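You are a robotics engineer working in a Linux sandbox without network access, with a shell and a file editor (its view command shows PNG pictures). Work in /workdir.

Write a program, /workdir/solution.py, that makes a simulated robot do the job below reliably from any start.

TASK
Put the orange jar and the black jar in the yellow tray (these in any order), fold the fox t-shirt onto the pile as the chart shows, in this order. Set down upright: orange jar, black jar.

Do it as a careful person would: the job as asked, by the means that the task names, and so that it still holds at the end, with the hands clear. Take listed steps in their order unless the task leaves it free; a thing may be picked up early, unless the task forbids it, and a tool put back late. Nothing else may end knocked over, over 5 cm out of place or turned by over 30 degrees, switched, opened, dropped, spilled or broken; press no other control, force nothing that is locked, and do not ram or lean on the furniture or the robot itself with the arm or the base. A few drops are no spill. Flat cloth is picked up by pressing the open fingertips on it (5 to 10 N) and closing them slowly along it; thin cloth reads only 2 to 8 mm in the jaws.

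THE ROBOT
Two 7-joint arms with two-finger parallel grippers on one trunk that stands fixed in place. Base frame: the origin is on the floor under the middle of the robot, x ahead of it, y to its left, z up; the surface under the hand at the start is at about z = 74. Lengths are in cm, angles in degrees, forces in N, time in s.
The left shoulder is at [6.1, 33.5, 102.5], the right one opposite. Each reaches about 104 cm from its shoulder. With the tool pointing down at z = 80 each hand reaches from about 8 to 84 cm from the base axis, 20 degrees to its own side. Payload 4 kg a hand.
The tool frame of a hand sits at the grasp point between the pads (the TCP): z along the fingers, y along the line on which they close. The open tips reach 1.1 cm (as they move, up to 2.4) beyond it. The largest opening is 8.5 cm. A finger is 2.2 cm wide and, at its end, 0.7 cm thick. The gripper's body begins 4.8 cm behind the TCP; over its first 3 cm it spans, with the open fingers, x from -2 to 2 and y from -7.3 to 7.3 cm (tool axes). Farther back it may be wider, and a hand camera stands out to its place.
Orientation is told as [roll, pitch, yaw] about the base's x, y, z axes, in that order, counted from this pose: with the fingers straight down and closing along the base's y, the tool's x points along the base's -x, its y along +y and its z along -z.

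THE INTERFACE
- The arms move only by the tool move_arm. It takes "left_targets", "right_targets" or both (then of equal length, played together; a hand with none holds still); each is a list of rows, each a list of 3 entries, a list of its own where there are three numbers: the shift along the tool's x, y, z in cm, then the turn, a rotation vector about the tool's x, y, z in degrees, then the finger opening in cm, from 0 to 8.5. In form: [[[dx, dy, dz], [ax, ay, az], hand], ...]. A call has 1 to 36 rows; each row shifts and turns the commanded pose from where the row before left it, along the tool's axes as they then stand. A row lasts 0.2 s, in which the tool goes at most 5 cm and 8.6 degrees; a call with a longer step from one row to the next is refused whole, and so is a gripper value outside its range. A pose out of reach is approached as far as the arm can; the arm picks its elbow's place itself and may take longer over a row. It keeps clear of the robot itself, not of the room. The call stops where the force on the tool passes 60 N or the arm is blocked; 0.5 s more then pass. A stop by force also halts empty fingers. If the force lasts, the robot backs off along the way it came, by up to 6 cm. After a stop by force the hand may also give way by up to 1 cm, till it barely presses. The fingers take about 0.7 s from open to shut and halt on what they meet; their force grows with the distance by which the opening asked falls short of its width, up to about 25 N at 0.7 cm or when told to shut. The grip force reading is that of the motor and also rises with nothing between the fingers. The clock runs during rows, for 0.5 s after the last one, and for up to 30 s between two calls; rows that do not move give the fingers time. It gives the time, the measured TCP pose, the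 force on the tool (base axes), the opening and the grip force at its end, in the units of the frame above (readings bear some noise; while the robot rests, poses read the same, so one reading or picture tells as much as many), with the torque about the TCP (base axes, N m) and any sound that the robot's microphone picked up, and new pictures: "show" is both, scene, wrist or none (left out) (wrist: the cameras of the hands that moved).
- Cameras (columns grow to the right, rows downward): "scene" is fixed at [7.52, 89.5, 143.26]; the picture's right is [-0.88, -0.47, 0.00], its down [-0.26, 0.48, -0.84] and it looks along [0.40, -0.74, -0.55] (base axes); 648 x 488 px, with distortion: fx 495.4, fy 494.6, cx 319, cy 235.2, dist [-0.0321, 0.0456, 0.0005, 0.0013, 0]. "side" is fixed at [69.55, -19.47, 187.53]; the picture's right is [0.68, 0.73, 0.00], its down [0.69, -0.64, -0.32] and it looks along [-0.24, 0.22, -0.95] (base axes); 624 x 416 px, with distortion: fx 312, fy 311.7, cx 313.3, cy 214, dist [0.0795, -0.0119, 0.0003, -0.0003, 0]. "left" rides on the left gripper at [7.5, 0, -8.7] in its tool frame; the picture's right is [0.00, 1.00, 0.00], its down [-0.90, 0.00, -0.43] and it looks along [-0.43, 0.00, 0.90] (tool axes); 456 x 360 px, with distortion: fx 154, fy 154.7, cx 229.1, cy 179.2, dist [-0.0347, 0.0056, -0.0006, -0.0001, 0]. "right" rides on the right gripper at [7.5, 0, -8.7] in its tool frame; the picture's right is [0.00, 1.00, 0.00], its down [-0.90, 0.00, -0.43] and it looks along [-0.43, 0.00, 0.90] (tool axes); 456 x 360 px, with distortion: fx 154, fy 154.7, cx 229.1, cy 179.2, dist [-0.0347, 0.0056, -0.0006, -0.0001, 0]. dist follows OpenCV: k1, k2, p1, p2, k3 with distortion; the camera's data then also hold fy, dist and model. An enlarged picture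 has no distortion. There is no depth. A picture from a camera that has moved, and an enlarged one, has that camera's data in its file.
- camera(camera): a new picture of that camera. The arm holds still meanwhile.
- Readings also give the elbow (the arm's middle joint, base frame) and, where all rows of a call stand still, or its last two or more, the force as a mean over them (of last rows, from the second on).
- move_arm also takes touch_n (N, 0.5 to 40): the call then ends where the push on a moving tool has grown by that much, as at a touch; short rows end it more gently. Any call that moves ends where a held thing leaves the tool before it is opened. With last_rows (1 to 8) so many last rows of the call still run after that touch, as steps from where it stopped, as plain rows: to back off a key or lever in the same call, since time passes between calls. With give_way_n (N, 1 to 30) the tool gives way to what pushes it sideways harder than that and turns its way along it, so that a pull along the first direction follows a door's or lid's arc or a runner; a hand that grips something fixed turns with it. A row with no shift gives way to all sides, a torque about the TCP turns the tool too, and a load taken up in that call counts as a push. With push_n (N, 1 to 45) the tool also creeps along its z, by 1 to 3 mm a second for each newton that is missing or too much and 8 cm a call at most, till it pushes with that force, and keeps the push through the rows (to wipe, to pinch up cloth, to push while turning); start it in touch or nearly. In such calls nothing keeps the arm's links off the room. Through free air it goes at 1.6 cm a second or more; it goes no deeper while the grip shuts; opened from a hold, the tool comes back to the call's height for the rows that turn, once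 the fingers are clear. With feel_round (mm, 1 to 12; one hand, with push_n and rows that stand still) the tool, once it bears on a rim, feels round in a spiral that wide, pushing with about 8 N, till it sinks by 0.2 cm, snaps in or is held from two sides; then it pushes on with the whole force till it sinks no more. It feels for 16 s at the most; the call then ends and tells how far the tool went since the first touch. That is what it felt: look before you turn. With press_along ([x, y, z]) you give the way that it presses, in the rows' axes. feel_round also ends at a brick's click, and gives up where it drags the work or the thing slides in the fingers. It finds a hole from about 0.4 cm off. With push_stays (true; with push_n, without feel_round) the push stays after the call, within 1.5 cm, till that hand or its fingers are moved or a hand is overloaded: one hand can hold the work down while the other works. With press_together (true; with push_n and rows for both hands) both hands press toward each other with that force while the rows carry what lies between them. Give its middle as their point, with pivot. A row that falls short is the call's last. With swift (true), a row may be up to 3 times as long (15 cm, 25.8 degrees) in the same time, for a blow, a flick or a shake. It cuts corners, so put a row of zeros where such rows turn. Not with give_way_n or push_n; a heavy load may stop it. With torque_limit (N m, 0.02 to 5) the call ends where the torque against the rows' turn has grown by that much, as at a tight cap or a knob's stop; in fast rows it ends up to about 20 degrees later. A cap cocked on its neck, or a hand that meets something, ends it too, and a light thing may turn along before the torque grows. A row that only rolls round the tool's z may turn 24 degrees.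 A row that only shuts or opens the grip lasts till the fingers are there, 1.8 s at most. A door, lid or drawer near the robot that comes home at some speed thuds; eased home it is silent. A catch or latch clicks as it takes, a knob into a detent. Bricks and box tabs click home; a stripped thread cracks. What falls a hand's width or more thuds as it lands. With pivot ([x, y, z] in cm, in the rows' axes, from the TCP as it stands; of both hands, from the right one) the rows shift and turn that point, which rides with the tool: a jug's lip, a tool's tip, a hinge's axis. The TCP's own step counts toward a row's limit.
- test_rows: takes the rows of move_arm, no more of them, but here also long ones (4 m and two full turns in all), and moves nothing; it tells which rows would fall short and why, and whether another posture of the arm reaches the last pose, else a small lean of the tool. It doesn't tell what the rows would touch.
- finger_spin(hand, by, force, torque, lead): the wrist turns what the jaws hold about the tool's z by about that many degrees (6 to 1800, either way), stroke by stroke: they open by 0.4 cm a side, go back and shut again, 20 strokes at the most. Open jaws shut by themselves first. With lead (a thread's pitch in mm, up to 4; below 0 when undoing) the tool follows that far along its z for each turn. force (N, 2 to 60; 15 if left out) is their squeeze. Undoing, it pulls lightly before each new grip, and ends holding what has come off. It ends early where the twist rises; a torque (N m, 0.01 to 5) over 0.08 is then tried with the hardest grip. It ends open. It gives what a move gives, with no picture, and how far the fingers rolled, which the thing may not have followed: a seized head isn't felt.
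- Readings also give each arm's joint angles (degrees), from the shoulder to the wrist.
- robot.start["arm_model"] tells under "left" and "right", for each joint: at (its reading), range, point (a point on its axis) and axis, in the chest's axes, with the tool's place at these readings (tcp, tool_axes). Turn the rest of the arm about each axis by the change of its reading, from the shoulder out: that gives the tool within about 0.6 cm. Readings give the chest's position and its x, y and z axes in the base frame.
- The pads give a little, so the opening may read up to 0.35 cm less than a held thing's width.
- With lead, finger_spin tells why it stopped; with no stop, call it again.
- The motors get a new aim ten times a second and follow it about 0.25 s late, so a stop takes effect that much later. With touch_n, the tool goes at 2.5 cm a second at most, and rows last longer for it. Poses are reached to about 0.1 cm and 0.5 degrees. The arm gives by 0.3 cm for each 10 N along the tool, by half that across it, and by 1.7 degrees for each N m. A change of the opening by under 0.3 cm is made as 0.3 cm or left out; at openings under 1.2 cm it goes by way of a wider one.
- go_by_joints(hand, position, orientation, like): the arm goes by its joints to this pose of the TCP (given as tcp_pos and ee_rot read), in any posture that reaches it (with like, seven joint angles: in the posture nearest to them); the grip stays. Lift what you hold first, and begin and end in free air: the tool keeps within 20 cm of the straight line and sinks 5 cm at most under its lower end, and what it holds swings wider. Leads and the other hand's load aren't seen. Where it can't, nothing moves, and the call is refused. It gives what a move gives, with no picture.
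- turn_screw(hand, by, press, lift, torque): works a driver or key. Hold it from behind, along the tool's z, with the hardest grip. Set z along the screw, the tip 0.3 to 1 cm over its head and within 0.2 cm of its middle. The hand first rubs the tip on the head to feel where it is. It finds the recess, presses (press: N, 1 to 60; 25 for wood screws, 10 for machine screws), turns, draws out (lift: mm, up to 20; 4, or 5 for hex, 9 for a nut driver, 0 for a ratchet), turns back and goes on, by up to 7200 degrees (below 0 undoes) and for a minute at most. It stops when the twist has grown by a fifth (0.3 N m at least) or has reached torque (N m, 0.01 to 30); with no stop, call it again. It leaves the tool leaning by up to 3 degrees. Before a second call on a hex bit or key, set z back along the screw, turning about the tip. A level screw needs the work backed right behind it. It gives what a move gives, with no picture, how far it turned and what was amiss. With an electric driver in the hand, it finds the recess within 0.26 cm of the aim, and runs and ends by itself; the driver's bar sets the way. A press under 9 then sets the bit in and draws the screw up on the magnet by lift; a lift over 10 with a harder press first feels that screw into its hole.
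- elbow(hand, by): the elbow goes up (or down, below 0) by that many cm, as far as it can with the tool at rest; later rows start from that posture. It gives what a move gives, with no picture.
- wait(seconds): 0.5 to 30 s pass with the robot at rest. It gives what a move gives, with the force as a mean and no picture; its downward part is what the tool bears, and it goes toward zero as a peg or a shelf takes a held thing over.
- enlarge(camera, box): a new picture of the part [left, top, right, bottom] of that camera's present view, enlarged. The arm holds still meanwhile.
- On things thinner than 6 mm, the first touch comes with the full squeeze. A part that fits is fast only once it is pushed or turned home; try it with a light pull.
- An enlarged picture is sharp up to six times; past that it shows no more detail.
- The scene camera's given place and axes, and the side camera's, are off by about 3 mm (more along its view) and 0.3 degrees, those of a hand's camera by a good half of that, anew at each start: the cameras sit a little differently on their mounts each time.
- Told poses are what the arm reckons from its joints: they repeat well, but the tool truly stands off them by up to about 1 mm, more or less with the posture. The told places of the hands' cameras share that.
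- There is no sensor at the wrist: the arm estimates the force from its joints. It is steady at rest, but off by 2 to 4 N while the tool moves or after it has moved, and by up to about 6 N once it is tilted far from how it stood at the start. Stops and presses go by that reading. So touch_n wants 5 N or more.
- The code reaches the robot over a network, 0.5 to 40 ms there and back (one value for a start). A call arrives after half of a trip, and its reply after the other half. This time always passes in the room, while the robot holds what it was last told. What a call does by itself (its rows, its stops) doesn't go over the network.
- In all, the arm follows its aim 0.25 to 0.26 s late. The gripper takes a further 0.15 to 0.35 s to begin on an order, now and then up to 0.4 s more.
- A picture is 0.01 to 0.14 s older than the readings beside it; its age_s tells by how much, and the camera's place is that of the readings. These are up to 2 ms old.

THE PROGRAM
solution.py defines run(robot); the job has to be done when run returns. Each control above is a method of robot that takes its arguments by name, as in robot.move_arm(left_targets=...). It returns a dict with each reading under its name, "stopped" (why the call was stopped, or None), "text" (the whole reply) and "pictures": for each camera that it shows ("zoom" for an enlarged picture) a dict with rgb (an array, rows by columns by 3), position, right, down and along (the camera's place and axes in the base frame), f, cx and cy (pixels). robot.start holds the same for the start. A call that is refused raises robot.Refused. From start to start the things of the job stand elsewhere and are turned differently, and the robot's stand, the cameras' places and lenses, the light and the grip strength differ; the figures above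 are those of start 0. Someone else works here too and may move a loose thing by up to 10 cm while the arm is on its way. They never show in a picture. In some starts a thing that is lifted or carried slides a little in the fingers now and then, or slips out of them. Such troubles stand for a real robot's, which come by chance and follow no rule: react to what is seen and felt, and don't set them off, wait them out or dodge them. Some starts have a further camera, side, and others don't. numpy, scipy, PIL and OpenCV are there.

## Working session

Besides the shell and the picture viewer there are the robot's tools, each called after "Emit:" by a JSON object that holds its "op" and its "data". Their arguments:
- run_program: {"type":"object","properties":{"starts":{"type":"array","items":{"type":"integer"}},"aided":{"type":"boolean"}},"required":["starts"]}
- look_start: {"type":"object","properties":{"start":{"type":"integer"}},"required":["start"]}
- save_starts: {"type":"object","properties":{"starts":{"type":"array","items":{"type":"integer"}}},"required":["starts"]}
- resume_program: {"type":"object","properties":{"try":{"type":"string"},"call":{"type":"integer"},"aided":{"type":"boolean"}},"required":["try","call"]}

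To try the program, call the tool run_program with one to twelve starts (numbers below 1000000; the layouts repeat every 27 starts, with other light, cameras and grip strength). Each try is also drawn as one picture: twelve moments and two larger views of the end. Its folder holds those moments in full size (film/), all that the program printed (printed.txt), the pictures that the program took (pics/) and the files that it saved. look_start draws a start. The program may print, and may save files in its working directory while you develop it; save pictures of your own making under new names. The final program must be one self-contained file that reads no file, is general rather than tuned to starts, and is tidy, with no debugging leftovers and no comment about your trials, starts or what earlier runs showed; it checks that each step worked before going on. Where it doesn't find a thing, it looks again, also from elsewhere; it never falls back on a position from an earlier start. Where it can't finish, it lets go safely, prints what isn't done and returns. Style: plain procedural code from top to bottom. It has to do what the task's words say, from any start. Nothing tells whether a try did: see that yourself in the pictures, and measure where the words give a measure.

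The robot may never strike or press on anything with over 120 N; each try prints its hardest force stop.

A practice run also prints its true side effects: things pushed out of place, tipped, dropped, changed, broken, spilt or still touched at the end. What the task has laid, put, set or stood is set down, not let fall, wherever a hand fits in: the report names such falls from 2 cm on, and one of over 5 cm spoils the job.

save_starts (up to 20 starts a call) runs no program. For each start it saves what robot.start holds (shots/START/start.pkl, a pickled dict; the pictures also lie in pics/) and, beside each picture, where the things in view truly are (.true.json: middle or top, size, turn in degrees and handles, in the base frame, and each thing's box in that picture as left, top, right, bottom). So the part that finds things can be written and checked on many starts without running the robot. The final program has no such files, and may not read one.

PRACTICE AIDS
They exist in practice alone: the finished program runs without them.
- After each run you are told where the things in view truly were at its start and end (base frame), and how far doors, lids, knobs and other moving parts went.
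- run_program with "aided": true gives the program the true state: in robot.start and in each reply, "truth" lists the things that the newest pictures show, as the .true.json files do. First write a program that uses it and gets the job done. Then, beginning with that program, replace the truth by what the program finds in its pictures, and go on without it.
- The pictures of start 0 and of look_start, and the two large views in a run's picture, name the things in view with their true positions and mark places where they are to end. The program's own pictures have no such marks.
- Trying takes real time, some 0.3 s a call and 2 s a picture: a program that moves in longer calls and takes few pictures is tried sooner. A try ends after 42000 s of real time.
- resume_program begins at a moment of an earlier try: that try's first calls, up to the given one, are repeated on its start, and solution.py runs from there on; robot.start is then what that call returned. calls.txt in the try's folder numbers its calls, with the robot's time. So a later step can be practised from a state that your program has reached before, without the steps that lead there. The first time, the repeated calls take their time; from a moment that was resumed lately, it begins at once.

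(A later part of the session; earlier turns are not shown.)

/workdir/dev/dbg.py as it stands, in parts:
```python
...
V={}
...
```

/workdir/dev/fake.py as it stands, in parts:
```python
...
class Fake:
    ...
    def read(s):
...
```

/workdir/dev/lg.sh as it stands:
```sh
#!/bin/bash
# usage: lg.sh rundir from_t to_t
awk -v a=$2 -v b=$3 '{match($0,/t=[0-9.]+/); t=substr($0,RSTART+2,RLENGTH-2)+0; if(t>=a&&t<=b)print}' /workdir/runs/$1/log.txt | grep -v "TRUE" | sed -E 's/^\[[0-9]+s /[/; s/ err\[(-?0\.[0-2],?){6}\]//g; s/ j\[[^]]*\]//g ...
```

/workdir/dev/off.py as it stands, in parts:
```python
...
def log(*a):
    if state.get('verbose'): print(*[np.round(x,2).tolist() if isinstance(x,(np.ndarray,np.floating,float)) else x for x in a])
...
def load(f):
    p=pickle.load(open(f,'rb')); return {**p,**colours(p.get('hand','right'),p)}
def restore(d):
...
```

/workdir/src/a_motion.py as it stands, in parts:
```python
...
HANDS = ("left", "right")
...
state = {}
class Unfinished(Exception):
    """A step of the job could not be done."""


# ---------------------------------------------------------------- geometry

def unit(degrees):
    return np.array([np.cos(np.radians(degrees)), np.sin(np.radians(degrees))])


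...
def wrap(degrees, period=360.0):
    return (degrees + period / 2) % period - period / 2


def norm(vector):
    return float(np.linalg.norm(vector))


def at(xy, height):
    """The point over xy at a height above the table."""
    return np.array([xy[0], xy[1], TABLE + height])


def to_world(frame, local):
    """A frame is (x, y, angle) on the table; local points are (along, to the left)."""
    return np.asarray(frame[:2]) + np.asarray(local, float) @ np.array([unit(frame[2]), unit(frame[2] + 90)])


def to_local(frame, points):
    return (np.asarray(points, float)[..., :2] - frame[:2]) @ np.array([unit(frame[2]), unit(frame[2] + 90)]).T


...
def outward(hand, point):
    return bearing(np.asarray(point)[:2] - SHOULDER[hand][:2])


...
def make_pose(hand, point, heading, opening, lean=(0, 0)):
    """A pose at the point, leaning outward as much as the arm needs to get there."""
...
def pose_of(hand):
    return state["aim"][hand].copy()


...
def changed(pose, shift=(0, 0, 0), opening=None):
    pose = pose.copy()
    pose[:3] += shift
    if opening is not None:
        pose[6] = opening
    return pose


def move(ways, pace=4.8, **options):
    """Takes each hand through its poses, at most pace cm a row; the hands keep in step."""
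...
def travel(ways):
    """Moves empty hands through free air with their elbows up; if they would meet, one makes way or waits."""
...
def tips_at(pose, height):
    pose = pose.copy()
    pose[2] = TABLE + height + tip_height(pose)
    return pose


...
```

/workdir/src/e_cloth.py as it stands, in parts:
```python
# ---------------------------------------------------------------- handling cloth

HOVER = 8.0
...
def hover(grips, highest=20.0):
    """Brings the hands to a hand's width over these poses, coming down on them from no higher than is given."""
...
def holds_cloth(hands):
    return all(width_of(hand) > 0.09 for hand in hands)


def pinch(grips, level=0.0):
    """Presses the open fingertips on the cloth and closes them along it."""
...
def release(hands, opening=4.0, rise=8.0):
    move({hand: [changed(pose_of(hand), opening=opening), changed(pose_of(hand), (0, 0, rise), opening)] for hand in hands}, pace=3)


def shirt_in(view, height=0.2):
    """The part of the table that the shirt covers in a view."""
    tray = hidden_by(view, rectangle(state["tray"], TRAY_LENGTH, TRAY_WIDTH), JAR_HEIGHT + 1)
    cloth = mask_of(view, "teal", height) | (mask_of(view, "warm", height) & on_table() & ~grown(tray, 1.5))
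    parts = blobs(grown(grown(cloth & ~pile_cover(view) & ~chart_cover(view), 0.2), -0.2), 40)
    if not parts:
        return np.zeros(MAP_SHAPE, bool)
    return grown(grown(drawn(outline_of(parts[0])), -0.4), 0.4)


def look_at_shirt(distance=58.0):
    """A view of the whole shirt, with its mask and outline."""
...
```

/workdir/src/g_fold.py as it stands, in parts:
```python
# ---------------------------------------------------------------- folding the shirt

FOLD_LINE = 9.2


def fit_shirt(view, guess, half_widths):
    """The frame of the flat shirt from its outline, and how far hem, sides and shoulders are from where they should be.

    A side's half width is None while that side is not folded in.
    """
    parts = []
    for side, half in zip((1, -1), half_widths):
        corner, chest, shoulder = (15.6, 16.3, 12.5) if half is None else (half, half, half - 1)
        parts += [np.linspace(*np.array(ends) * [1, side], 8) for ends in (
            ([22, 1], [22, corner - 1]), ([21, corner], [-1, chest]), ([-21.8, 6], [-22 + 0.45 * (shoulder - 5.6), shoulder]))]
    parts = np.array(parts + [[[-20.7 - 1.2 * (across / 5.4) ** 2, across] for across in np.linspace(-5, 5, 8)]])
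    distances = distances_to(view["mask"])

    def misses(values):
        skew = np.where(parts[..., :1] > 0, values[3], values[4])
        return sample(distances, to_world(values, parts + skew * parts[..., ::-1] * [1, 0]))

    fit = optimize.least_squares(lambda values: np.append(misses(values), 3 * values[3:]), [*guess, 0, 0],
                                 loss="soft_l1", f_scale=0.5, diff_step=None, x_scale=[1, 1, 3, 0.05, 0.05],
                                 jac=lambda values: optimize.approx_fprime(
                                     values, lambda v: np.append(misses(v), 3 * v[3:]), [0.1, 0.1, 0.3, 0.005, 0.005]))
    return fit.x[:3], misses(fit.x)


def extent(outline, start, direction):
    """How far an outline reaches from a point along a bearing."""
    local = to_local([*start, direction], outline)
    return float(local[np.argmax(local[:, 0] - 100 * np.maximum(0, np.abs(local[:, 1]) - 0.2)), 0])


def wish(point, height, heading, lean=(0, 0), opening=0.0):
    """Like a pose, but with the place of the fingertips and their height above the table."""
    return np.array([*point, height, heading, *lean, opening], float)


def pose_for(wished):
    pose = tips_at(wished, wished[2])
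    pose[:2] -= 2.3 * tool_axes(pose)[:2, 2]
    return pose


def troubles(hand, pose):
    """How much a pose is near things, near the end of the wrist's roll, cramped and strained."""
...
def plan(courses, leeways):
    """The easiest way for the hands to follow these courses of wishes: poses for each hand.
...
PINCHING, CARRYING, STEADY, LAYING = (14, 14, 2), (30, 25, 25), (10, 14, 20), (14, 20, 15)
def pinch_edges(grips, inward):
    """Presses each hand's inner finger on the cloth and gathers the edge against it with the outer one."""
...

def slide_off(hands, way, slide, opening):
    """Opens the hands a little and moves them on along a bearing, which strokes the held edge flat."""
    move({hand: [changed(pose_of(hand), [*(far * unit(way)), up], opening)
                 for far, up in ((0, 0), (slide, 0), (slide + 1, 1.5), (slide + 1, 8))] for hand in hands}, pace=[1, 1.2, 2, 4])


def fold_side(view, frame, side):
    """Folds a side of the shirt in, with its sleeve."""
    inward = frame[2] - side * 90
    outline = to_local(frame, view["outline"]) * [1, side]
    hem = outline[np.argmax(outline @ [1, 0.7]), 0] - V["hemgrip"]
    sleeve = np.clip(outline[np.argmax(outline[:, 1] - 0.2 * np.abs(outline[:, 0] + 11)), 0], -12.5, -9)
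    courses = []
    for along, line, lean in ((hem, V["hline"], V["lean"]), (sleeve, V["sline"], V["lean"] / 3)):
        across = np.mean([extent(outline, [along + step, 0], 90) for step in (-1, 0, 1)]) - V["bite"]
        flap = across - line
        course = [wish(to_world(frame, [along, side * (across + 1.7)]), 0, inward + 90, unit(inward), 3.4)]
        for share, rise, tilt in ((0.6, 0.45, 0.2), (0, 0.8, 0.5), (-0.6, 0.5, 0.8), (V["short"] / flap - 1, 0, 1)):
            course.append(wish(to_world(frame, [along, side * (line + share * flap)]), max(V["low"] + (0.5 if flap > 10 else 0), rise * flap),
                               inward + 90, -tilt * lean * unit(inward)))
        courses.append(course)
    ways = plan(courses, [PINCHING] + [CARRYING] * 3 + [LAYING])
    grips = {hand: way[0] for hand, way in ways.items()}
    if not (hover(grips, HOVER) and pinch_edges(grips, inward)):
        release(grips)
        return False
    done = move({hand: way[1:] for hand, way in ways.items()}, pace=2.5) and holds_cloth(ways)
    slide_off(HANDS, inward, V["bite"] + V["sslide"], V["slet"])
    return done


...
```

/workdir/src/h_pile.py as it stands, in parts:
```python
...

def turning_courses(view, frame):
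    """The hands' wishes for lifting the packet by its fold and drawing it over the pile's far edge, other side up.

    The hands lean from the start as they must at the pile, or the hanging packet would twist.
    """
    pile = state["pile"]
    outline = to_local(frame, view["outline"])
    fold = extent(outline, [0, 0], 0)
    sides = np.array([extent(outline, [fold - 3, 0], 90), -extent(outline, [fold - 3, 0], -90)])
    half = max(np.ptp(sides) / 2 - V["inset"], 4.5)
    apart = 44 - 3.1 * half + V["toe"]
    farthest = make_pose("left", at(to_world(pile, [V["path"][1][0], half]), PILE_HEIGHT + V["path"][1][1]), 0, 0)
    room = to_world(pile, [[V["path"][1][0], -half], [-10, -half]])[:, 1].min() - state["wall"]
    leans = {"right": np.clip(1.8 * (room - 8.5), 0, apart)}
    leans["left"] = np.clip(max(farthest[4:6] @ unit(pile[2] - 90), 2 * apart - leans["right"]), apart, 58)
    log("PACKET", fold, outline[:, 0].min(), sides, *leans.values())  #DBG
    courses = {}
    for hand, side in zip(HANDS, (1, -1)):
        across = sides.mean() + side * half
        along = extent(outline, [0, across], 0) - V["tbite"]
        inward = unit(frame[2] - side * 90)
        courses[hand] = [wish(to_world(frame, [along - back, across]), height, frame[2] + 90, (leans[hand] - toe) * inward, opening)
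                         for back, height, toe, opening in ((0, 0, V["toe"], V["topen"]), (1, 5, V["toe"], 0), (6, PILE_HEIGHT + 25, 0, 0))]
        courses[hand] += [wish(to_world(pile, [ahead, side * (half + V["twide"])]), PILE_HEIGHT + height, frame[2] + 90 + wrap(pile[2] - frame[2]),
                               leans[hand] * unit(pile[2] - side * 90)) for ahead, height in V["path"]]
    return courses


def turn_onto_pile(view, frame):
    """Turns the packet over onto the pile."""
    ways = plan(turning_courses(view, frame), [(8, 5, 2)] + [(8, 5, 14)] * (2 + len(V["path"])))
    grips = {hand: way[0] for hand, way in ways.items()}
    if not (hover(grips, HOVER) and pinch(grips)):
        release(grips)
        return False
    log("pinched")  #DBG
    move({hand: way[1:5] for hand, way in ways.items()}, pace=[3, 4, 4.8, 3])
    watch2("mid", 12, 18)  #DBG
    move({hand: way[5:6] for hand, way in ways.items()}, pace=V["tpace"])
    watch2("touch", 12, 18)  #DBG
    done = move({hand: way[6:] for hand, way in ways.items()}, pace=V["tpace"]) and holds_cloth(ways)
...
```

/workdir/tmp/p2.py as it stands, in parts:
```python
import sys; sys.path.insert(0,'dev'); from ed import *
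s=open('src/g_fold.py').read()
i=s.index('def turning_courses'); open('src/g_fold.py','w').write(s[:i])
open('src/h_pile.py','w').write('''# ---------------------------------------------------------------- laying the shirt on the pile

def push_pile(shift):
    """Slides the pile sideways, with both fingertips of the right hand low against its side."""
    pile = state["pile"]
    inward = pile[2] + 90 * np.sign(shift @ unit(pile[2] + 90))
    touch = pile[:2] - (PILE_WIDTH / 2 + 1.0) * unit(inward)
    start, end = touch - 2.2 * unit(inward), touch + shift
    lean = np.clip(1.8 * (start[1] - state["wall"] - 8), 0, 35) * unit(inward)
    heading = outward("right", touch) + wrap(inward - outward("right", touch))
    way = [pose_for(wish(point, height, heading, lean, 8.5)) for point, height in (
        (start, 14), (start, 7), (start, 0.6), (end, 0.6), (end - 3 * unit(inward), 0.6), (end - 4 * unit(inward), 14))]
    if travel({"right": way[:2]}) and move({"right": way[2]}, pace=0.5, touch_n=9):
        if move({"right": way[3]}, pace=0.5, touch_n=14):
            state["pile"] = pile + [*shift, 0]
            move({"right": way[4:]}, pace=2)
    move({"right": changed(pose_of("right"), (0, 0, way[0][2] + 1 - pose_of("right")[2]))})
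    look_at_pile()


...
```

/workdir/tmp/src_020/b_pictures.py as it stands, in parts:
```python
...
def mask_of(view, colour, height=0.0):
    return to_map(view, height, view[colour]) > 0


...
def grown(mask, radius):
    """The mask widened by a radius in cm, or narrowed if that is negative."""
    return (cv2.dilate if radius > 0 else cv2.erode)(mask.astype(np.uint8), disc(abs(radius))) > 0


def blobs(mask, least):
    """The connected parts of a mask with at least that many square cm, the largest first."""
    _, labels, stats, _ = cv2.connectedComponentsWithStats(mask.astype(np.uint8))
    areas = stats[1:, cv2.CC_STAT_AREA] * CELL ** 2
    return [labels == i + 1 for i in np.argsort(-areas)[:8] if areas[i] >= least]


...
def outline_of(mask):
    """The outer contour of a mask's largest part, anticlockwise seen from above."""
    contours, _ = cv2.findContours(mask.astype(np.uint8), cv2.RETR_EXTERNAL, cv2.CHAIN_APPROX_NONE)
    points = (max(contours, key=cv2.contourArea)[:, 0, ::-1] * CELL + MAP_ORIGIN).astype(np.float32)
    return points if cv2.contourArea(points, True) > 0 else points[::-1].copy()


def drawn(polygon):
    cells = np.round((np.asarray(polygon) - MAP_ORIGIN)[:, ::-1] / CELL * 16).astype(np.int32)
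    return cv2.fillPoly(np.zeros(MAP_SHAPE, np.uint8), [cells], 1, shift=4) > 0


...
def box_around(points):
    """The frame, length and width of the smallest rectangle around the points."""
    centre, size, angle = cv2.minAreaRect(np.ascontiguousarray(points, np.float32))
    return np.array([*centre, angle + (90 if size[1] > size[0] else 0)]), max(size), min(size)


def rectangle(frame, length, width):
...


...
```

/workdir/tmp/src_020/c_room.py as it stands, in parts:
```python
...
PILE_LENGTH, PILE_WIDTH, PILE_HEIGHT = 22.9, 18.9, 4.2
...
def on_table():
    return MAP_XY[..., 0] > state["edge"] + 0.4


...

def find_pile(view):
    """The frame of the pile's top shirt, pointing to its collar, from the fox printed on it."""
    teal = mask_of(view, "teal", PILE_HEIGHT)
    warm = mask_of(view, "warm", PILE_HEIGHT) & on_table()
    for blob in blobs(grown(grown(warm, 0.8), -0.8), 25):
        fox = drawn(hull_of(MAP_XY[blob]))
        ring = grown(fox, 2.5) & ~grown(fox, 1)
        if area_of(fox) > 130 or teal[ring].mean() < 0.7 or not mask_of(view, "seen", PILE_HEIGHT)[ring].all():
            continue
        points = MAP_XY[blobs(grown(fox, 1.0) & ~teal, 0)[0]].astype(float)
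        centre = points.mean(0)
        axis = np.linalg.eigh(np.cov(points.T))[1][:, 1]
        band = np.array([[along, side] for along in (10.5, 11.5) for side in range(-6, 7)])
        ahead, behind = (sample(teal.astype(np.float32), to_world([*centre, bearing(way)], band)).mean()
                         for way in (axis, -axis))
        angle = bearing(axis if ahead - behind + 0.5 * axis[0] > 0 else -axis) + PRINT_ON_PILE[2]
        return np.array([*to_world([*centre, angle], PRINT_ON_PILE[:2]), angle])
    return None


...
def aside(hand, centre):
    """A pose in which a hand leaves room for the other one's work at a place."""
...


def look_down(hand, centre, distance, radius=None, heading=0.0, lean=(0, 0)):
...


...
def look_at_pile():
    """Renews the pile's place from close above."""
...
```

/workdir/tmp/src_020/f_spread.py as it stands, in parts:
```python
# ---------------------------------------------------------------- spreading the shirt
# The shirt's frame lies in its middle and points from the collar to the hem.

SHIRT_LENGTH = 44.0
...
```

Emit:
{"op": "run_program", "data": {"starts": [2272,2277,2288,2294], "aided": true}}

```text
start 2272: the program ran to its end; ended at 91 s after 44 calls; force stops 0; side effects: none; picture: runs/021_start2272/film.png
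truly, at the start (base frame, cm): orange jar middle [35.5, 18.4, 76.6], turned -84.0 degrees; jar tray top [57.6, 5.1, 74.4], turned -110.0 degrees; black jar middle [39.9, 10.0, 76.6], turned -59.0 degrees; fox t-shirt middle [70.7, -67.5, 77.6], its own corners (two of the hem, then the upper outer ends) [[62.8, -67.3, 74.2], [70.0, -66.4, 74.2], [75.3, -76.8, 74.1], [65.4, -59.1, 74.1]], the middle of its top edge [78.9, -68.9, 74.5], 19% lying open; yellow tray middle [57.6, 5.1, 75.2], turned -110.0 degrees; folding chart middle [81.7, -32.1, 87.3], turned -92.0 degrees; folded shirt middle [40.0, -69.8, 77.1], turned -96.0 degrees; folded shirt middle [41.0, -70.1, 75.0], turned -99.0 degrees
truly, at the end (base frame, cm): orange jar middle [35.5, 18.4, 76.6], turned -84.0 degrees; jar tray top [57.6, 5.1, 74.4], turned -110.0 degrees; black jar middle [39.9, 10.0, 76.6], turned -59.0 degrees; fox t-shirt middle [70.7, -67.5, 77.6], its own corners (two of the hem, then the upper outer ends) [[62.8, -67.3, 74.2], [70.0, -66.4, 74.2], [75.3, -76.8, 74.1], [65.4, -59.1, 74.1]], the middle of its top edge [78.9, -68.9, 74.5], 19% lying open; yellow tray middle [57.6, 5.1, 75.2], turned -110.0 degrees; folded shirt middle [39.9, -68.7, 77.1], turned -96.0 degrees; folded shirt middle [40.8, -69.1, 75.0], turned -96.0 degrees

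start 2277: the program ran to its end; ended at 111 s after 52 calls; force stops 0; side effects: none; picture: runs/021_start2277/film.png
truly, at the start (base frame, cm): orange jar middle [36.5, 15.8, 76.6], turned -111.0 degrees; jar tray top [53.9, 15.8, 74.4], turned -78.0 degrees; black jar middle [39.5, 5.6, 76.6], turned -91.0 degrees; fox t-shirt middle [66.0, -67.3, 77.6], its own corners (two of the hem, then the upper outer ends) [[58.1, -67.0, 74.2], [65.3, -66.2, 74.2], [70.5, -76.7, 74.1], [60.8, -58.8, 74.1]], the middle of its top edge [74.2, -68.8, 74.5], 19% lying open; yellow tray middle [53.9, 15.8, 75.2], turned -78.0 degrees; folded shirt middle [43.0, -72.1, 77.1], turned -84.0 degrees; folded shirt middle [44.1, -71.2, 75.0], turned -87.0 degrees
truly, at the end (base frame, cm): orange jar middle [36.5, 15.8, 76.6], turned -111.0 degrees; jar tray top [53.9, 15.8, 74.4], turned -78.0 degrees; black jar middle [39.5, 5.6, 76.6], turned -91.0 degrees; fox t-shirt middle [66.0, -67.3, 77.6], its own corners (two of the hem, then the upper outer ends) [[58.1, -67.0, 74.2], [65.3, -66.2, 74.2], [70.5, -76.7, 74.1], [60.8, -58.8, 74.1]], the middle of its top edge [74.2, -68.8, 74.5], 19% lying open; yellow tray middle [53.9, 15.8, 75.2], turned -78.0 degrees; folded shirt middle [42.5, -71.1, 77.1], turned -87.0 degrees; folded shirt middle [43.7, -69.8, 75.0], turned -85.0 degrees

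start 2288: the program ran to its end; ended at 78 s after 40 calls; force stops 0; side effects: none; picture: runs/021_start2288/film.png
truly, at the start (base frame, cm): orange jar middle [33.5, 28.6, 76.6], turned -107.0 degrees; jar tray top [57.0, 19.5, 74.4], turned -114.0 degrees; black jar middle [40.0, 20.4, 76.6], turned -104.0 degrees; fox t-shirt middle [71.2, -56.5, 77.6], its own corners (two of the hem, then the upper outer ends) [[63.6, -54.5, 74.2], [70.8, -55.3, 74.2], [73.6, -66.6, 74.1], [67.9, -47.1, 74.1]], the middle of its top edge [78.9, -59.7, 74.5], 20% lying open; yellow tray middle [57.0, 19.5, 75.2], turned -114.0 degrees
truly, at the end (base frame, cm): orange jar middle [33.5, 28.6, 76.6], turned -107.0 degrees; jar tray top [57.0, 19.5, 74.4], turned -114.0 degrees; black jar middle [40.0, 20.4, 76.6], turned -104.0 degrees; fox t-shirt middle [71.2, -56.5, 77.6], its own corners (two of the hem, then the upper outer ends) [[63.6, -54.5, 74.2], [70.8, -55.3, 74.2], [73.6, -66.6, 74.1], [67.9, -47.1, 74.1]], the middle of its top edge [78.9, -59.7, 74.5], 20% lying open; yellow tray middle [57.0, 19.5, 75.2], turned -114.0 degrees; folded shirt middle [40.9, -59.2, 77.1], turned -107.0 degrees; folded shirt middle [41.7, -59.6, 75.0], turned -107.0 degrees

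start 2294: the program ran to its end; ended at 77 s after 39 calls; force stops 0; side effects: none; picture: runs/021_start2294/film.png
truly, at the start (base frame, cm): orange jar middle [32.9, 24.6, 76.6], turned -83.0 degrees; jar tray top [55.9, 18.1, 74.4], turned -56.0 degrees; black jar middle [40.4, 18.9, 76.6], turned -111.0 degrees; fox t-shirt middle [70.8, -56.8, 77.6], its own corners (two of the hem, then the upper outer ends) [[62.9, -57.7, 74.2], [70.0, -55.8, 74.2], [76.5, -65.5, 74.1], [64.4, -49.2, 74.1]], the middle of its top edge [79.1, -57.2, 74.5], 20% lying open; yellow tray middle [55.9, 18.1, 75.2], turned -56.0 degrees; folded shirt middle [38.3, -63.9, 77.1], turned -93.0 degrees; folded shirt middle [39.3, -64.0, 75.0], turned -96.0 degrees
truly, at the end (base frame, cm): orange jar middle [32.9, 24.6, 76.6], turned -83.0 degrees; jar tray top [55.9, 18.1, 74.4], turned -56.0 degrees; black jar middle [40.4, 18.9, 76.6], turned -111.0 degrees; fox t-shirt middle [70.8, -56.8, 77.6], its own corners (two of the hem, then the upper outer ends) [[62.9, -57.7, 74.2], [70.0, -55.8, 74.2], [76.5, -65.5, 74.1], [64.4, -49.2, 74.1]], the middle of its top edge [79.1, -57.2, 74.5], 20% lying open; yellow tray middle [55.9, 18.1, 75.2], turned -56.0 degrees; folded shirt middle [37.9, -62.7, 77.1], turned -94.0 degrees; folded shirt middle [38.8, -63.0, 75.0], turned -94.0 degrees
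```

```bash
cd /workdir && dev/lg.sh 021_start2277 24 200 200 | grep -v "pic\|elbow" ; grep -h "TP" runs/021_start22{72,88,94}/log.txt | cut -c1-120
```

```text
[t=24.9]   go_upright right [11.7, 17.5, -7.6, 73.9, 2.4, 88.6, 70.8]
[t=26]   mv l [46,24,114,90,0,12,8.5] F[-1.1,-1,1.4] w8.52 | r [46,-26,114,90,0,-12,8.5] err[0.1,0.1,0.1,0.3,0,0.5] F[1.1,0.4,-1.1] w8.52 n 2 
[t=27.4]   mv l [46,31.3,114,90,0,34,8.5] err[0,0.1,0,0.1,0,-0.4] F[-2,-2.2,0.9] w8.52 | r [46,-33.3,114,90,0,-34,8.5] F[1.1,0.6,-1.6] w8.52 n 2 
[t=29.2]   mv l [46,16,114,90,0,-12,8.5] F[-1.8,0.2,0.1] w8.52 | r [46,-18,114,90,0,12,8.5] F[1.2,-0.4,0.7] w8.52 n 4 
[t=32.3]   mv l [50,18,102,70,0,0,8.5] F[-1.2,-0.2,1.3] w8.52 | r [45.8,-75.8,109.3,90,0,0,8.5] err[0.4,0.2,0,0.5,0,0.1] F[-0.2,-0.6,0.4] w8.52 n 7 
[t=32.3] PILE [43.08, -71.8, 6.67]
[t=32.3] TP [([43, -72.1, 77.1], -84.0), ([44.1, -71.2, 75], -87.0)]
[t=36.2]   mv l [50,18,102,70,0,0,8.5] F[-2.1,-0.2,0.8] w8.52 | r [53.5,-45.9,117.8,0,20,0,8.5] err[0,-0.2,-0.1,-0.2,-0.3,0] F[2.3,-0.5,-0.6] w8.52 n 12 
[t=36.2] WALL -93.1
[t=36.2] SURVEY edge 22.4 tray [53.54, 15.97, 101.56] pile [43.08, -71.8, 6.67] chart [78.27, -30.99, -3.45] shirt [65.11, -65.14]
[t=39.5]   mv l [50,18,102,70,0,0,8.5] F[-2.6,-0.7,0.4] w8.52 | r [46.1,-77.1,109.3,90,0,0,8.5] err[0,0,-0.1,0,0.4,0.3] F[0.9,0.6,1.1] w8.52 n 12 
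[t=39.5] PILE [43.03, -71.83, 7.04]
[t=41.1]   mv r [44.6,-84.4,82.1,97,-0.2,1.3,8.5] F[1,-0.2,1.4] w8.52 n 4 
[t=44.4]   mv r [44.6,-84.4,75.7,97,-0.2,1.3,8.5] err[0,0.1,-0.3,-0.1,0.1,-0.1] F[0.8,-1,1] w8.52 n 14 
[t=54.4]   mv r [43.1,-62.3,75.7,97,-0.2,1.3,8.5] F[-0.4,-0.4,-0.6] w8.52 n 45 
[t=56.7]   mv r [43.6,-66.3,89.1,97,-0.2,1.3,8.5] F[0.2,0.3,0.9] w8.52 n 9 
[t=57.4]   mv r [43.6,-66.3,90.1,97,-0.2,1.3,8.5] F[0,0.1,0.5] w8.52 n 1 
[t=58.6]   mv l [50,18,102,70,0,0,8.5] F[-2.2,-2.2,0.6] w8.52 | r [44.8,-57.2,109.3,90,0,0,8.5] F[-0.4,0.3,-0.1] w8.52 n 3 
[t=58.6] PILE [41.07, -51.77, 9.09]
[t=58.6] TP [([41, -52.1, 77.1], -82.0), ([42.1, -51.5, 75], -82.0)]
[t=64]   mv r [38.9,-38,82.5,-80.9,5.5,-34.6,8.5] F[1.5,1.6,-1.1] w8.52 n 23 
[t=69.8]   mv r [38.9,-38,76.1,-80.9,5.5,-34.6,8.5] F[0.5,0.7,-0.7] w8.52 n 13 
[t=75.2]   mv r [41.2,-60.2,76.1,-80.9,5.5,-34.6,8.5] err[-1.3,11.3,0.4,-0.1,0.4,-0.2] F[0.7,0.8,0.6] w8.52 n 45 stopped in row 24 (right hand): the force on the tool changed by as much as was asked; 
[t=76.3]   mv r [39.9,-48.9,90.5,-81,5.9,-34.8,8.5] err[0.1,-0.1,-0.2,0.2,-0.5,0.5] F[0.4,1.1,-2.7] w8.52 n 3 
[t=81.1]   mv l [50,18,102,70,0,0,8.5] F[-1.9,-0.5,0.2] w8.52 | r [44.1,-57.1,109.3,90,0,0,8.5] F[0.3,-0.2,-0.1] w8.52 n 20 
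[t=82.6] PILE [41.58, -58.95, 7.66]
[t=87.9]   mv r [39.7,-45.1,82.5,-82.3,4.7,-34.7,8.5] err[0,0,0,-0.5,0,-0.2] F[1.1,2.1,-1.4] w8.52 n 22 
[t=93.5]   mv r [39.7,-45.1,76.1,-82.3,4.7,-34.7,8.5] err[0.1,0,0.1,-0.3,0.1,-0.1] F[0.2,0.8,-1.2] w8.52 n 13 
[t=100.2]   mv r [41.5,-60.1,76.1,-82.3,4.7,-34.7,8.5] err[0,0,0.2,-0.3,0.2,-0.2] F[0.1,2.5,0.2] w8.52 n 31 
[t=102.5]   mv r [41,-56.2,89.5,-82.3,4.7,-34.7,8.5] F[0.6,0.8,-2.6] w8.52 n 9 
[t=103.2]   mv r [41,-56.2,90.5,-82.3,4.7,-34.7,8.5] err[-0.1,0,0.1,-0.3,0.1,0] F[1.1,1.2,-1.3] w8.52 n 1 
[t=108.5]   mv l [50,18,102,70,0,0,8.5] F[-2.9,-1.4,1.3] w8.52 | r [46.1,-77.1,109.3,90,0,0,8.5] F[0.3,-0.2,0.8] w8.52 n 21 
[t=110.5] PILE [42.58, -70.82, 4.38]
[t=110.5] TP [([42.5, -71.1, 77.1], -87.0), ([43.7, -69.8, 75], -85.0)]
[52s t=32.6] TP [([40.0, -69.8, 77.1], -96.0), ([41.0, -70.1, 75.0], -99.0)]
[116s t=59.9] TP [([40.8, -48.1, 77.1], -94.0), ([41.7, -48.4, 75.0], -94.0)]
[183s t=90.8] TP [([39.9, -68.7, 77.1], -96.0), ([40.8, -69.1, 75.0], -96.0)]
[43s t=23.9] TP [([41.3, -60.6, 77.1], -105.0), ([42.3, -60.5, 75.0], -108.0)]
[104s t=49.6] TP [([43.9, -43.1, 77.1], -104.0), ([44.6, -43.8, 75.0], -104.0)]
[165s t=77.6] TP [([40.9, -59.2, 77.1], -107.0), ([41.7, -59.6, 75.0], -107.0)]
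[39s t=23.8] TP [([38.3, -63.9, 77.1], -93.0), ([39.3, -64.0, 75.0], -96.0)]
[99s t=49.2] TP [([38.4, -50.2, 77.1], -92.0), ([39.3, -50.5, 75.0], -92.0)]
[157s t=76.4] TP [([37.9, -62.7, 77.1], -94.0), ([38.8, -63.0, 75.0], -94.0)]
```

```bash
cd /workdir && cat > tmp/p3.py <<'E'
import sys; sys.path.insert(0,'dev'); from ed import *
sub('c','''def find_pile(view):
    """The frame of the pile's top shirt, pointing to its collar, from the fox printed on it."""
    teal = mask_of(view, "teal", PILE_HEIGHT)
    warm = mask_of(view, "warm", PILE_HEIGHT) & on_table()''','''def find_pile(view, height=PILE_HEIGHT):
    """The frame of the pile's top shirt, pointing to its collar, from the fox printed on it."""
    teal = mask_of(view, "teal", height)
    warm = mask_of(view, "warm", height) & on_table()''')
sub('c','mask_of(view, "seen", PILE_HEIGHT)','mask_of(view, "seen", height)')
sub('h','(PILE_WIDTH / 2 + 1.0)','PILE_WIDTH / 2')
sub('h','touch - 2.2 * unit(inward)','touch - 3.2 * unit(inward)')
sub('h','(start, 0.6), (end, 0.6), (end - 3 * unit(inward), 0.6)','(start, 0.8), (end, 0.8), (end - 3 * unit(inward), 0.8)')
E
python3 tmp/p3.py; cat > tmp/q.py <<'E'
exec(open('/workdir/dev/off.py').read())
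for d in sorted(glob.glob('runs/020*')):
    restore(d); t=open(d+'/log.txt').read(); state['pile']=p=np.array(eval(re.findall(r'PILE (\[.*\])',t)[-1]))
    v=load(sorted(glob.glob(d+'/p*look_down.pkl'))[-1]); f=find_pile(v,6.8); tr=eval(re.findall(r'TRUE (.*)',t)[-1])
    m=blobs(mask_of(v,'teal',5.0)|mask_of(v,'warm',5.0)&drawn(rectangle(p,20,18)),100)[0]; o=to_local(p,outline_of(grown(grown(drawn(outline_of(m)),-0.4),0.4)))
    print(d[-4:],'fox',np.round(to_local(p,f),1),round(wrap(f[2]-p[2])),'neck',np.round(to_local(p,tr[1]),1),'over far,left,near,right',np.round([o[:,0].max()-11.45,o[:,1].max()-9.45,-o[:,0].min()-11.45,-o[:,1].min()-9.45],1),'hem',np.round(to_local(p,tr[0][:2]),1).tolist())
E
python3 tmp/q.py
```

```text
1951 fox [-1.2  0.3] -6 neck [ 7.9 -1. ] over far,left,near,right [-0.9  0.6  2.8  0.2] hem [[7.7, 3.9], [6.6, -7.6]]
1986 fox [1.1 1.1] 5 neck [9.8 0.7] over far,left,near,right [-0.2  0.2  1.9 -1.1] hem [[3.9, 4.8], [3.3, -3.2]]
2000 fox [0.8 3.6] -6 neck [8.9 2.1] over far,left,near,right [-1.2  3.   1.7  2.9] hem [[4.8, 9.3], [6.2, -6.8]]
2038 fox [-0.1  0.4] 2 neck [9.  0.5] over far,left,near,right [-1.1  2.2  2.2 -0.7] hem [[4.8, 10.7], [6.2, -2.2]]
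2055 fox [0.2 0.4] 4 neck [9.1 0.5] over far,left,near,right [-1.3 -0.1  2.4 -0.1] hem [[7.5, 4.8], [4.7, -3.6]]
2104 fox [ 0.9 -2.2] 0 neck [ 9.4 -3. ] over far,left,near,right [-0.5  1.1  1.5  1. ] hem [[6.1, 7.7], [6.9, -3.7]]
2111 fox [-0.5  0.4] 3 neck [8.  1.3] over far,left,near,right [-1.4  1.3  2.3 -0.9] hem [[6.4, 6.4], [6.6, -0.3]]
2145 fox [ 1.2 -0. ] 4 neck [ 9.3 -0.2] over far,left,near,right [-0.7  0.1  1.8 -0.8] hem [[6.2, 3.9], [5.4, -2.1]]
2160 fox [0.  0.5] 1 neck [8.3 0.3] over far,left,near,right [-1.2  0.7  2.9 -0.1] hem [[4.0, 4.5], [1.6, -3.0]]
2195 fox [ 0.4 -0.6] -1 neck [ 9.3 -1.3] over far,left,near,right [-1.  -0.3  2.2  0.3] hem [[4.9, 3.9], [3.8, -4.1]]
2238 fox [-0.1  0.3] 1 neck [8.5 0. ] over far,left,near,right [-1.2 -0.3  1.8 -0.5] hem [[6.9, 3.2], [6.1, -4.2]]
2257 fox [ 0.9 -0.1] 4 neck [ 9.6 -0.7] over far,left,near,right [-0.9  1.   2.7 -0.1] hem [[3.8, 6.9], [3.5, -4.2]]
```

```bash
cd /workdir && cat > tmp/p4.py <<'E'
import sys; sys.path.insert(0,'dev'); from ed import *
# planner and edge pinches belong to "handling cloth"
g=open('src/g_fold.py').read()
a,b,c=g.index('def extent'),g.index('def wish'),g.index('def fold_side')
fit=g[g.index('def fit_shirt'):a]
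e=open('src/e_cloth.py').read(); i=e.index('def shirt_in')
open('src/e_cloth.py','w').write(e[:i]+g[b:c]+'# ---------------------------------------------------------------- seeing the shirt\n# The shirt\'s frame lies in its middle and points from the collar to the hem.\n\n'+e[i:]+g[a:b]+fit+'''def box_along(view, frame):
    """The frame, length and width of the rectangle round the shirt, turned about like the frame given."""
    box = box_around(view["outline"])[0]
    box[2] = frame[2] + wrap(box[2] - frame[2], 90)
    return box, *np.ptp(to_local(box, view["outline"]), axis=0)


''')
sub('f',"# The shirt's frame lies in its middle and points from the collar to the hem.\n","")
open('src/g_fold.py','w').write('''# ---------------------------------------------------------------- folding the shirt

FOLDED_HALF = 8.5


def fold_over(ways, direction, pace, slide):
    """Pinches an edge, carries it along the ways and strokes it down; False if a hand missed or lost it."""
    grips = {hand: way[0] for hand, way in ways.items()}
    if not (hover(grips, HOVER) and pinch_edges(grips, direction)):
        release(grips)
        return False
    for _ in range(3):
        if move({hand: way[1:] for hand, way in ways.items()}, pace=pace):
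            break
        ways = {hand: way[-2:] for hand, way in ways.items()}
    held = holds_cloth(ways)
    slide_off(ways, direction, slide)
    return held


def side_courses(view, frame, side):
    """The hands' wishes for folding a side in by its hem corner and its sleeve, as far as these still lie out."""
    inward = frame[2] - side * 90
    outline = to_local(frame, view["outline"]) * [1, side]
    hem = outline[np.argmax(outline @ [1, 0.4]), 0] - 2.2
    sleeve = np.clip(outline[np.argmax(outline[:, 1] - 0.2 * np.abs(outline[:, 0] + 11)), 0], -12.5, -9)
    courses = []
    for along, line, lean, low in ((hem, V["hline"], 15, 1.1), (sleeve, V["sline"], 5, 1.6)):
        across = np.mean([extent(outline, [along + step, 0], 90) for step in (-1, 0, 1)]) - 2.1
        flap = across - line
        if flap < 2:
            continue
        course = [wish(to_world(frame, [along, side * (across + 1.7)]), 0, inward + 90, unit(inward), 3.4)]
        for share, rise, tilt in ((0.6, 0.45, 0.2), (0, 0.8, 0.5), (-0.6, 0.5, 0.8), (0.7 / flap - 1, 0, 1)):
            course.append(wish(to_world(frame, [along, side * (line + share * flap)]), max(low, rise * flap),
                               inward + 90, -tilt * lean * unit(inward)))
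        courses.append(course)
    return courses


def fold_sides(view, frame):
    """Folds both sides in; returns a view of the strip."""
    for side, before, after in ((1, (None, None), (FOLDED_HALF, None)), (-1, (FOLDED_HALF, None), None)):
        for _ in range(3):
            courses = side_courses(view, frame, side)
            if not courses:
                break
            fold_over(plan(courses, [PINCHING] + [CARRYING] * 3 + [LAYING]), frame[2] - side * 90, 2.5, 2.6)
            view = look_at_shirt()
            if len(side_courses(view, frame, side)) == 2:
                frame = fit_shirt(view, frame, before)[0]
        log("SIDE", (side * to_local(frame, view["outline"])[:, 1]).max())  #DBG
        if abs((side * to_local(frame, view["outline"])[:, 1]).max() - FOLDED_HALF) > 3:
            raise Untidy("a side of the shirt did not fold in")
        if after:
            frame = fit_shirt(view, frame, after)[0]
    return view


def hem_courses(view, frame):
    """The hands' wishes for folding the hem up to the collar."""
    outline = to_local(frame, view["outline"])
    hem, shoulders = (np.array([extent(outline, [along, 0], 90), -extent(outline, [along, 0], -90)]) for along in (18.5, -15))
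    half = max(np.ptp(hem) / 2 - 1.8, 5)
    courses = {}
    for hand, side in zip(HANDS, (1, -1)):
        across = hem.mean() + side * half
        first = np.array([extent(outline, [0, across], 0) - 2, across])
        last = np.array([outline[:, 0].min() + V["hend"] + 2, shoulders.mean() + side * (half + 0.2)])
        lean = 14 * unit(frame[2] - side * 90)
        courses[hand] = [wish(to_world(frame, first + [1.8, 0]), 0, frame[2] + 90, lean - 2 * unit(frame[2]), 3.6)]
        for share, rise in ((0.12, 0.38), (0.3, 0.72), (0.5, 0.92), (0.7, 0.76), (0.88, 0.42), (1, 0)):
            courses[hand].append(wish(to_world(frame, first + share * (last - first)),
                                      max(1.8, rise * (first[0] - last[0]) / 2), frame[2] + 90, lean))
    return courses


def fold_hem(view, frame):
    """Folds the strip in two; returns the packet's frame."""
    for _ in range(4):
        frame, length, width = box_along(view, frame)
        log("BOX", frame, length, width)  #DBG
        if width > PILE_WIDTH + 3:
            break
        if length < PILE_LENGTH + 3:
            return frame
        if length < SHIRT_LENGTH - 5:
            break
        fold_over(plan(hem_courses(view, frame), [PINCHING] + [STEADY] * 6), frame[2] + 180, 3.5, 2.8)
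        view = look_at_shirt()
    raise Untidy("the shirt did not fold into a square packet")


''')
sub('e','def slide_off(hands, way, slide, opening):','def slide_off(hands, way, slide):')
sub('e','[*(far * unit(way)), up], opening)','[*(far * unit(way)), up], 1.9)')
sub('a','''    """A step of the job could not be done."""
''','''    """A step of the job could not be done."""


class Untidy(Unfinished):
    """The shirt has come out of shape and has to be spread anew."""
''')
h=open('src/h_pile.py').read()
open('src/h_pile.py','w').write(h[:h.index('def turning_courses')]+'''def turning_courses(view, frame):
    """The hands' wishes for lifting the packet by its fold and drawing it over the pile's far edge, other side up.

    The hands lean about as they must at the pile from the start, or the hanging packet would twist;
    they toe in a little as they lift, which keeps the folded sides closed.
    """
    pile, toe = state["pile"], V["toe"]
    outline = to_local(frame, view["outline"])
    fold = extent(outline, [0, 0], 0)
    sides = np.array([extent(outline, [fold - 3, 0], 90), -extent(outline, [fold - 3, 0], -90)])
    half = max(np.ptp(sides) / 2 - 2.4, 4.5)
    apart = 44 - 3.1 * half + toe
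    farthest = make_pose("left", at(to_world(pile, [14, half]), PILE_HEIGHT + 20), 0, 0)
    room = to_world(pile, [[14, -half], [-10, -half]])[:, 1].min() - state["wall"]
    leans = {"right": np.clip(1.8 * (room - 8.5), 0, apart)}
    leans["left"] = np.clip(max(farthest[4:6] @ unit(pile[2] - 90), 2 * apart - leans["right"]), apart, 54 + toe)
    log("PACKET", fold, outline[:, 0].min(), sides, *leans.values())  #DBG
    courses = {}
    for hand, side in zip(HANDS, (1, -1)):
        across = sides.mean() + side * half
        along = extent(outline, [0, across], 0) - V["tbite"]
        courses[hand] = [wish(to_world(frame, [along - back, across]), height, frame[2] + 90,
                              (leans[hand] - less) * unit(frame[2] - side * 90), opening)
                         for back, height, less, opening in ((0, 0, toe, V["topen"]), (1, 5, toe, 0), (6, PILE_HEIGHT + 25, 0, 0))]
        courses[hand] += [wish(to_world(pile, [ahead, side * (half + 0.1)]), PILE_HEIGHT + height, pile[2] + 90,
                               leans[hand] * unit(pile[2] - side * 90)) for ahead, height in V["path"]]
    return courses


def turn_onto_pile(frame):
    """Turns the packet over onto the pile."""
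    for _ in range(3):
        look_at_pile()
        view = look_at_shirt(44)
        frame, length, width = box_along(view, frame)
        if length > PILE_LENGTH + 4 or width > PILE_WIDTH + 4:
            break
        ways = plan(turning_courses(view, frame), [(8, 5, 2)] + [(8, 5, 14)] * (2 + len(V["path"])))
        grips = {hand: way[0] for hand, way in ways.items()}
        if not (hover(grips, HOVER) and pinch(grips) and move({hand: way[1] for hand, way in ways.items()}, pace=3)
                and holds_cloth(HANDS)):
            set_cloth_down()
            continue
        if not (move({hand: way[2:] for hand, way in ways.items()}, pace=[4, 4.8, 3] + [2.5] * 4) and holds_cloth(HANDS)):
            set_cloth_down()
            break
        slide_off(HANDS, state["pile"][2] + 180, V["tslide"])
        return
    raise Untidy("the folded shirt could not be turned onto the pile")


def pat_flat():
    """Presses the folded shirt down lightly with the open fingertips."""
    pile = state["pile"]
    heading = outward("right", pile) + wrap(pile[2] - outward("right", pile))
    lean = np.clip(1.8 * (pile[1] - state["wall"] - 12), -10, 0) * unit(-90)
    pats = [pose_for(wish(to_world(pile, spot), PILE_HEIGHT + V["patlevel"], heading, lean, V["patw"])) for spot in V["pats"]]
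    travel({"right": changed(pats[0], (0, 0, 6)), "left": aside("left", pile)})
    move({"right": [changed(pat, (0, 0, rise)) for pat in pats for rise in (3.6, 0, 0, 3.6)]}, pace=1.8)


def check_pile():
    """Makes sure that the shirt lies square on the pile, fox up and with nothing sticking out."""
    view = look_down("right", state["pile"][:2], 44, 22, heading=90)
    top = find_pile(view, PILE_HEIGHT + 2.6)
    cloth = blobs(grown(grown(mask_of(view, "teal", PILE_HEIGHT + 1.5), -0.4), 0.4), 150)
    if top is None or not cloth:
        raise Untidy("the fox does not show on the pile")
    overhang = (np.abs(to_local(state["pile"], outline_of(cloth[0]))) - [PILE_LENGTH / 2, PILE_WIDTH / 2]).max()
    log("CHECK", to_local(state["pile"], top), wrap(top[2] - state["pile"][2]), overhang)  #DBG
    if overhang > 3 or norm(top[:2] - state["pile"][:2]) > 4 or abs(wrap(top[2] - state["pile"][2])) > 15:
        raise Untidy("the shirt does not lie square on the pile")


''')
sub('e','def wish(','''def set_cloth_down():
    """Lowers whatever cloth the hands hold, and lets go of it."""
    ways = {}
    for hand in HANDS:
        pose = pose_of(hand)
        if state["opening"][hand] == 0 and holds_cloth([hand]):
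            lower = [changed(pose, (0, 0, -drop)) for drop in np.arange(0, pose[2] - tips_at(pose, 1)[2])]
            ways[hand] = [pose, *itertools.takewhile(lambda low: troubles(hand, low)[0] < 2, lower)][-1]
    if ways:
        move(ways, pace=3)
    release(HANDS)


def wish(''')
E
python3 tmp/p4.py && sed -n 1,60p src/f_spread.py | head -8
```

```text
# ---------------------------------------------------------------- spreading the shirt

SHIRT_LENGTH = 44.0
FLAT_HALF = np.array([[22, 15.6], [-3.8, 16.4], [-3, 20], [-11.5, 23], [-17.8, 15], [-22, 5.6]])
SHAKEN_HALF = np.array([[20, 18], [-2, 18], [-3, 25], [-14, 25]])


def choose_place(half_outline, leeway):
```

```bash
cd /workdir && grep -h "stopped in\|left the\|slip" runs/0*/log.txt | sed -E 's/.* n [0-9]+ //; s/row [0-9]+/row N/' | sort | uniq -c | sort -rn | head; dev/lg.sh 016_start972 88 112 230 | grep -v "pic\|elbow"; dev/lg.sh 013_start824 86 112 230 | grep -v "pic\|elbow"
```

```text
    133 stopped in row N (left hand): the force on the tool changed by as much as was asked; the 
     55 stopped in row N (left hand): the force on the tool changed by as much as was asked; the c
     49 stopped in row N (right hand): the force on the tool changed by as much as was asked; the 
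      8 stopped in row N (left hand): the held thing left the tool; the commanded pose is now the 
      6 stopped in row N (right hand): the force on the tool changed by as much as was asked; the
      2 stopped in row N (right hand): the held thing left the tool; the commanded pose is now the
      2 stopped in row N (right hand): the held thing left the tool; the commanded pose is now th
      2 stopped in row N (right hand): the arm was blocked; the commanded pose is now the measured
      2 stopped in row N (right hand): the arm was blocked (upper arm on something outside); the c
      2 stopped in row N (left hand): the arm was blocked (hand on the other arm); the commanded 
[t=89.4]   mv r [54.7,-13.2,84.9,66.5,0,0,4] F[0.4,0.2,0.1] w3.95 n 4 
[t=91.2]   mv l [50,18,102,70,0,0,8.5] err[-0.1,0,0,-0.4,-0.1,-0.1] F[0.7,0.5,-0.9] w8.51 | r [54.3,-30.8,122.5,0,6,0.3,8.5] err[-0.2,-0.1,0,-0.5,0.1,0] F[0.2,0.7,0.5] w8.51 n 6 
[t=91.2]   pair 2.49 8.81 left [52.01, -16.11, 76.27, 100.26, 0, 0, 3.5] right [75.37, -35.71, 76.27, -46.58, 0, 0, 3.5]
[t=93.9]   mv l [52,-16.1,82,100.3,0,0,3.5] err[-0.2,-0.1,0.2,-0.3,0,0.1] F[1.2,-0.4,0.7] w3.48 | r [75.4,-35.7,82,-46.6,0,0,3.5] err[0.3,0.1,0.3,0.2,0.5,-0.1] F[0.4,0.6,4.7] w3.51 n 8 
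[t=96.7]   mv l [52,-16.1,76.1,100.3,0,0,3.5] err[0.3,0.1,0.6,-0.1,0.5,-0.2] F[0.9,3.6,10] w3.55 | r [75.4,-35.7,76.1,-46.6,0,0,3.5] err[-0.1,0,0.4,0.2,0.1,-0.1] F[-0.2,0.4,9.7] w3.55 n 4 
[t=99]   mv l [52,-16.1,76.2,100.3,0,0,0] err[0.4,-0.1,0.7,0,0.6,-0.4] F[3.8,0.4,10.3] w0.4 | r [75.4,-35.7,76.2,-46.6,0,0,0] err[0.1,0.1,0.4,0.1,0.2,0.1] F[-0.6,1.1,9.4] w0.4 n 1 
[t=102.5]   mv l [68.5,12.9,113,50.3,13.3,-4.4,0] F[2.2,0.1,-1.5] w0.36 | r [68.5,-26.1,113,-96.6,9.9,1.2,0] err[0,0.1,-0.2,0.4,-0.5,-0.1] F[1.7,0.9,-0.1] w0.4 n 15 
[t=104.8]   mv l [68.5,16.9,113,50.3,11.6,-3.1,0] err[0,-0.4,0.1,-0.6,0.1,-0.4] F[-0.2,-4.5,0.2] w0.36 | r [68.5,-30.1,113,-96.6,8,0.4,0] err[-0.1,0.2,0,-0.1,0.3,0.2] F[0.3,6.5,0.4] w0.4 n 9 
[t=104.8] APART 44.95
[t=105.9]   mv l [35.5,15.8,76.9,50.3,0,0,0] err[32.3,0.5,32.1,0.3,6.8,-1.3] F[1.3,0.1,-0.7] w0.36 | r [35.5,-29.1,76.9,-96.6,0,0,0] err[32.2,-0.5,32.3,-0.3,3.5,0.2] F[-0.4,0.5,0.9] w0.0 n 15 stopped in row 2 (right hand): the hel
[t=109.1]   mv l [67.8,16.4,117,50.5,6.8,-1.3,4] err[-0.1,0,-2.8,0,0.4,0] F[0.1,0.5,-1] w4.05 | r [67.7,-29.6,117.2,-96.9,3.5,0.2,4] err[0,0,-3.2,0,0,0] F[0,0.8,1.3] w4.01 n 4 
[t=87.8]   mv l [50.2,-1.1,76.3,113,5.5,-12.9,3.5] err[0,0,0.2,-0.1,0.3,0] F[-0.1,-0.9,4.8] w3.52 | r [74.2,-26.8,76.1,-73.8,0,0,3.5] err[0.1,0,0.4,0.1,0.2,0.3] F[-1.6,-0.3,5.7] w3.56 n 4 
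[t=89.6]   mv l [50.2,-1.1,76.4,113,5.5,-12.9,0] err[0.1,0,0.3,0.1,0.5,-0.1] F[0.2,-0.2,4.3] w0.64 | r [74.2,-26.8,76.2,-73.8,0,0,0] err[0.1,0,0.4,0,-0.1,0.4] F[0.3,-1.9,3.6] w0.44 n 1 
[t=94.3]   mv l [73.6,40.4,113,69.9,17.9,1.8,0] F[-0.2,-1.5,-1] w0.36 | r [73.6,0.4,113,-116.9,26.8,13.5,0] F[1,0.1,0.7] w0.44 n 17 
[t=96.8]   mv l [73.6,45.4,113,69.9,17.7,3.1,0] F[-1.3,-0.1,0.2] w0.36 | r [73.6,-4.6,113,-116.9,23.9,10.2,0] err[0,-0.2,-0.2,-0.3,0,-0.1] F[0,-1.5,0.7] w0.12 n 10 stopped in row 10 (right hand): the held thing left the tool; the 
[t=96.8] APART 48.73
[t=100.4]   mv l [40.6,44.8,76.9,69.9,0,0,0] err[0.1,0,0.3,0,0.6,0.1] F[2.3,0,6.9] w0.36 | r [40.6,-3.9,76.9,-116.9,0,0,0] err[0,0,0.1,0.2,0.3,0.2] F[0.6,-1.2,-1] w0.0 n 15 
[t=104.4]   mv l [40.6,44.8,84.9,69.9,0,0,4] F[-0.5,-0.5,-0.9] w4.04 | r [40.6,-3.9,84.9,-116.9,0,0,4] F[0.4,-0.3,0.2] w4.0 n 4 
[t=106.7]   mv l [45.4,20.9,123.1,0,1.9,-0.6,8.5] err[0,0,0,0,0.2,0.3] F[-1,0.2,0.6] w8.53 | r [50,-18,102,-70,0,0,4] F[-0.6,0.5,0.3] w4.0 n 7 
[t=106.7]   pair 11.25 4.36 left [66.59, 45.75, 76.52, 30, -12.12, -7, 3] right [70.65, 34.87, 76.37, 45, 33.94, 33.94, 3]
[t=110.8]   mv l [66.6,45.8,82,30,-12.1,-7,3] F[-0.8,0,-1] w3.04 | r [70.7,34.9,82,45,33.9,33.9,3] err[0,0.1,0.3,0.1,0.4,0.4] F[0.4,-2,-0.2] w3.0 n 15 
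```

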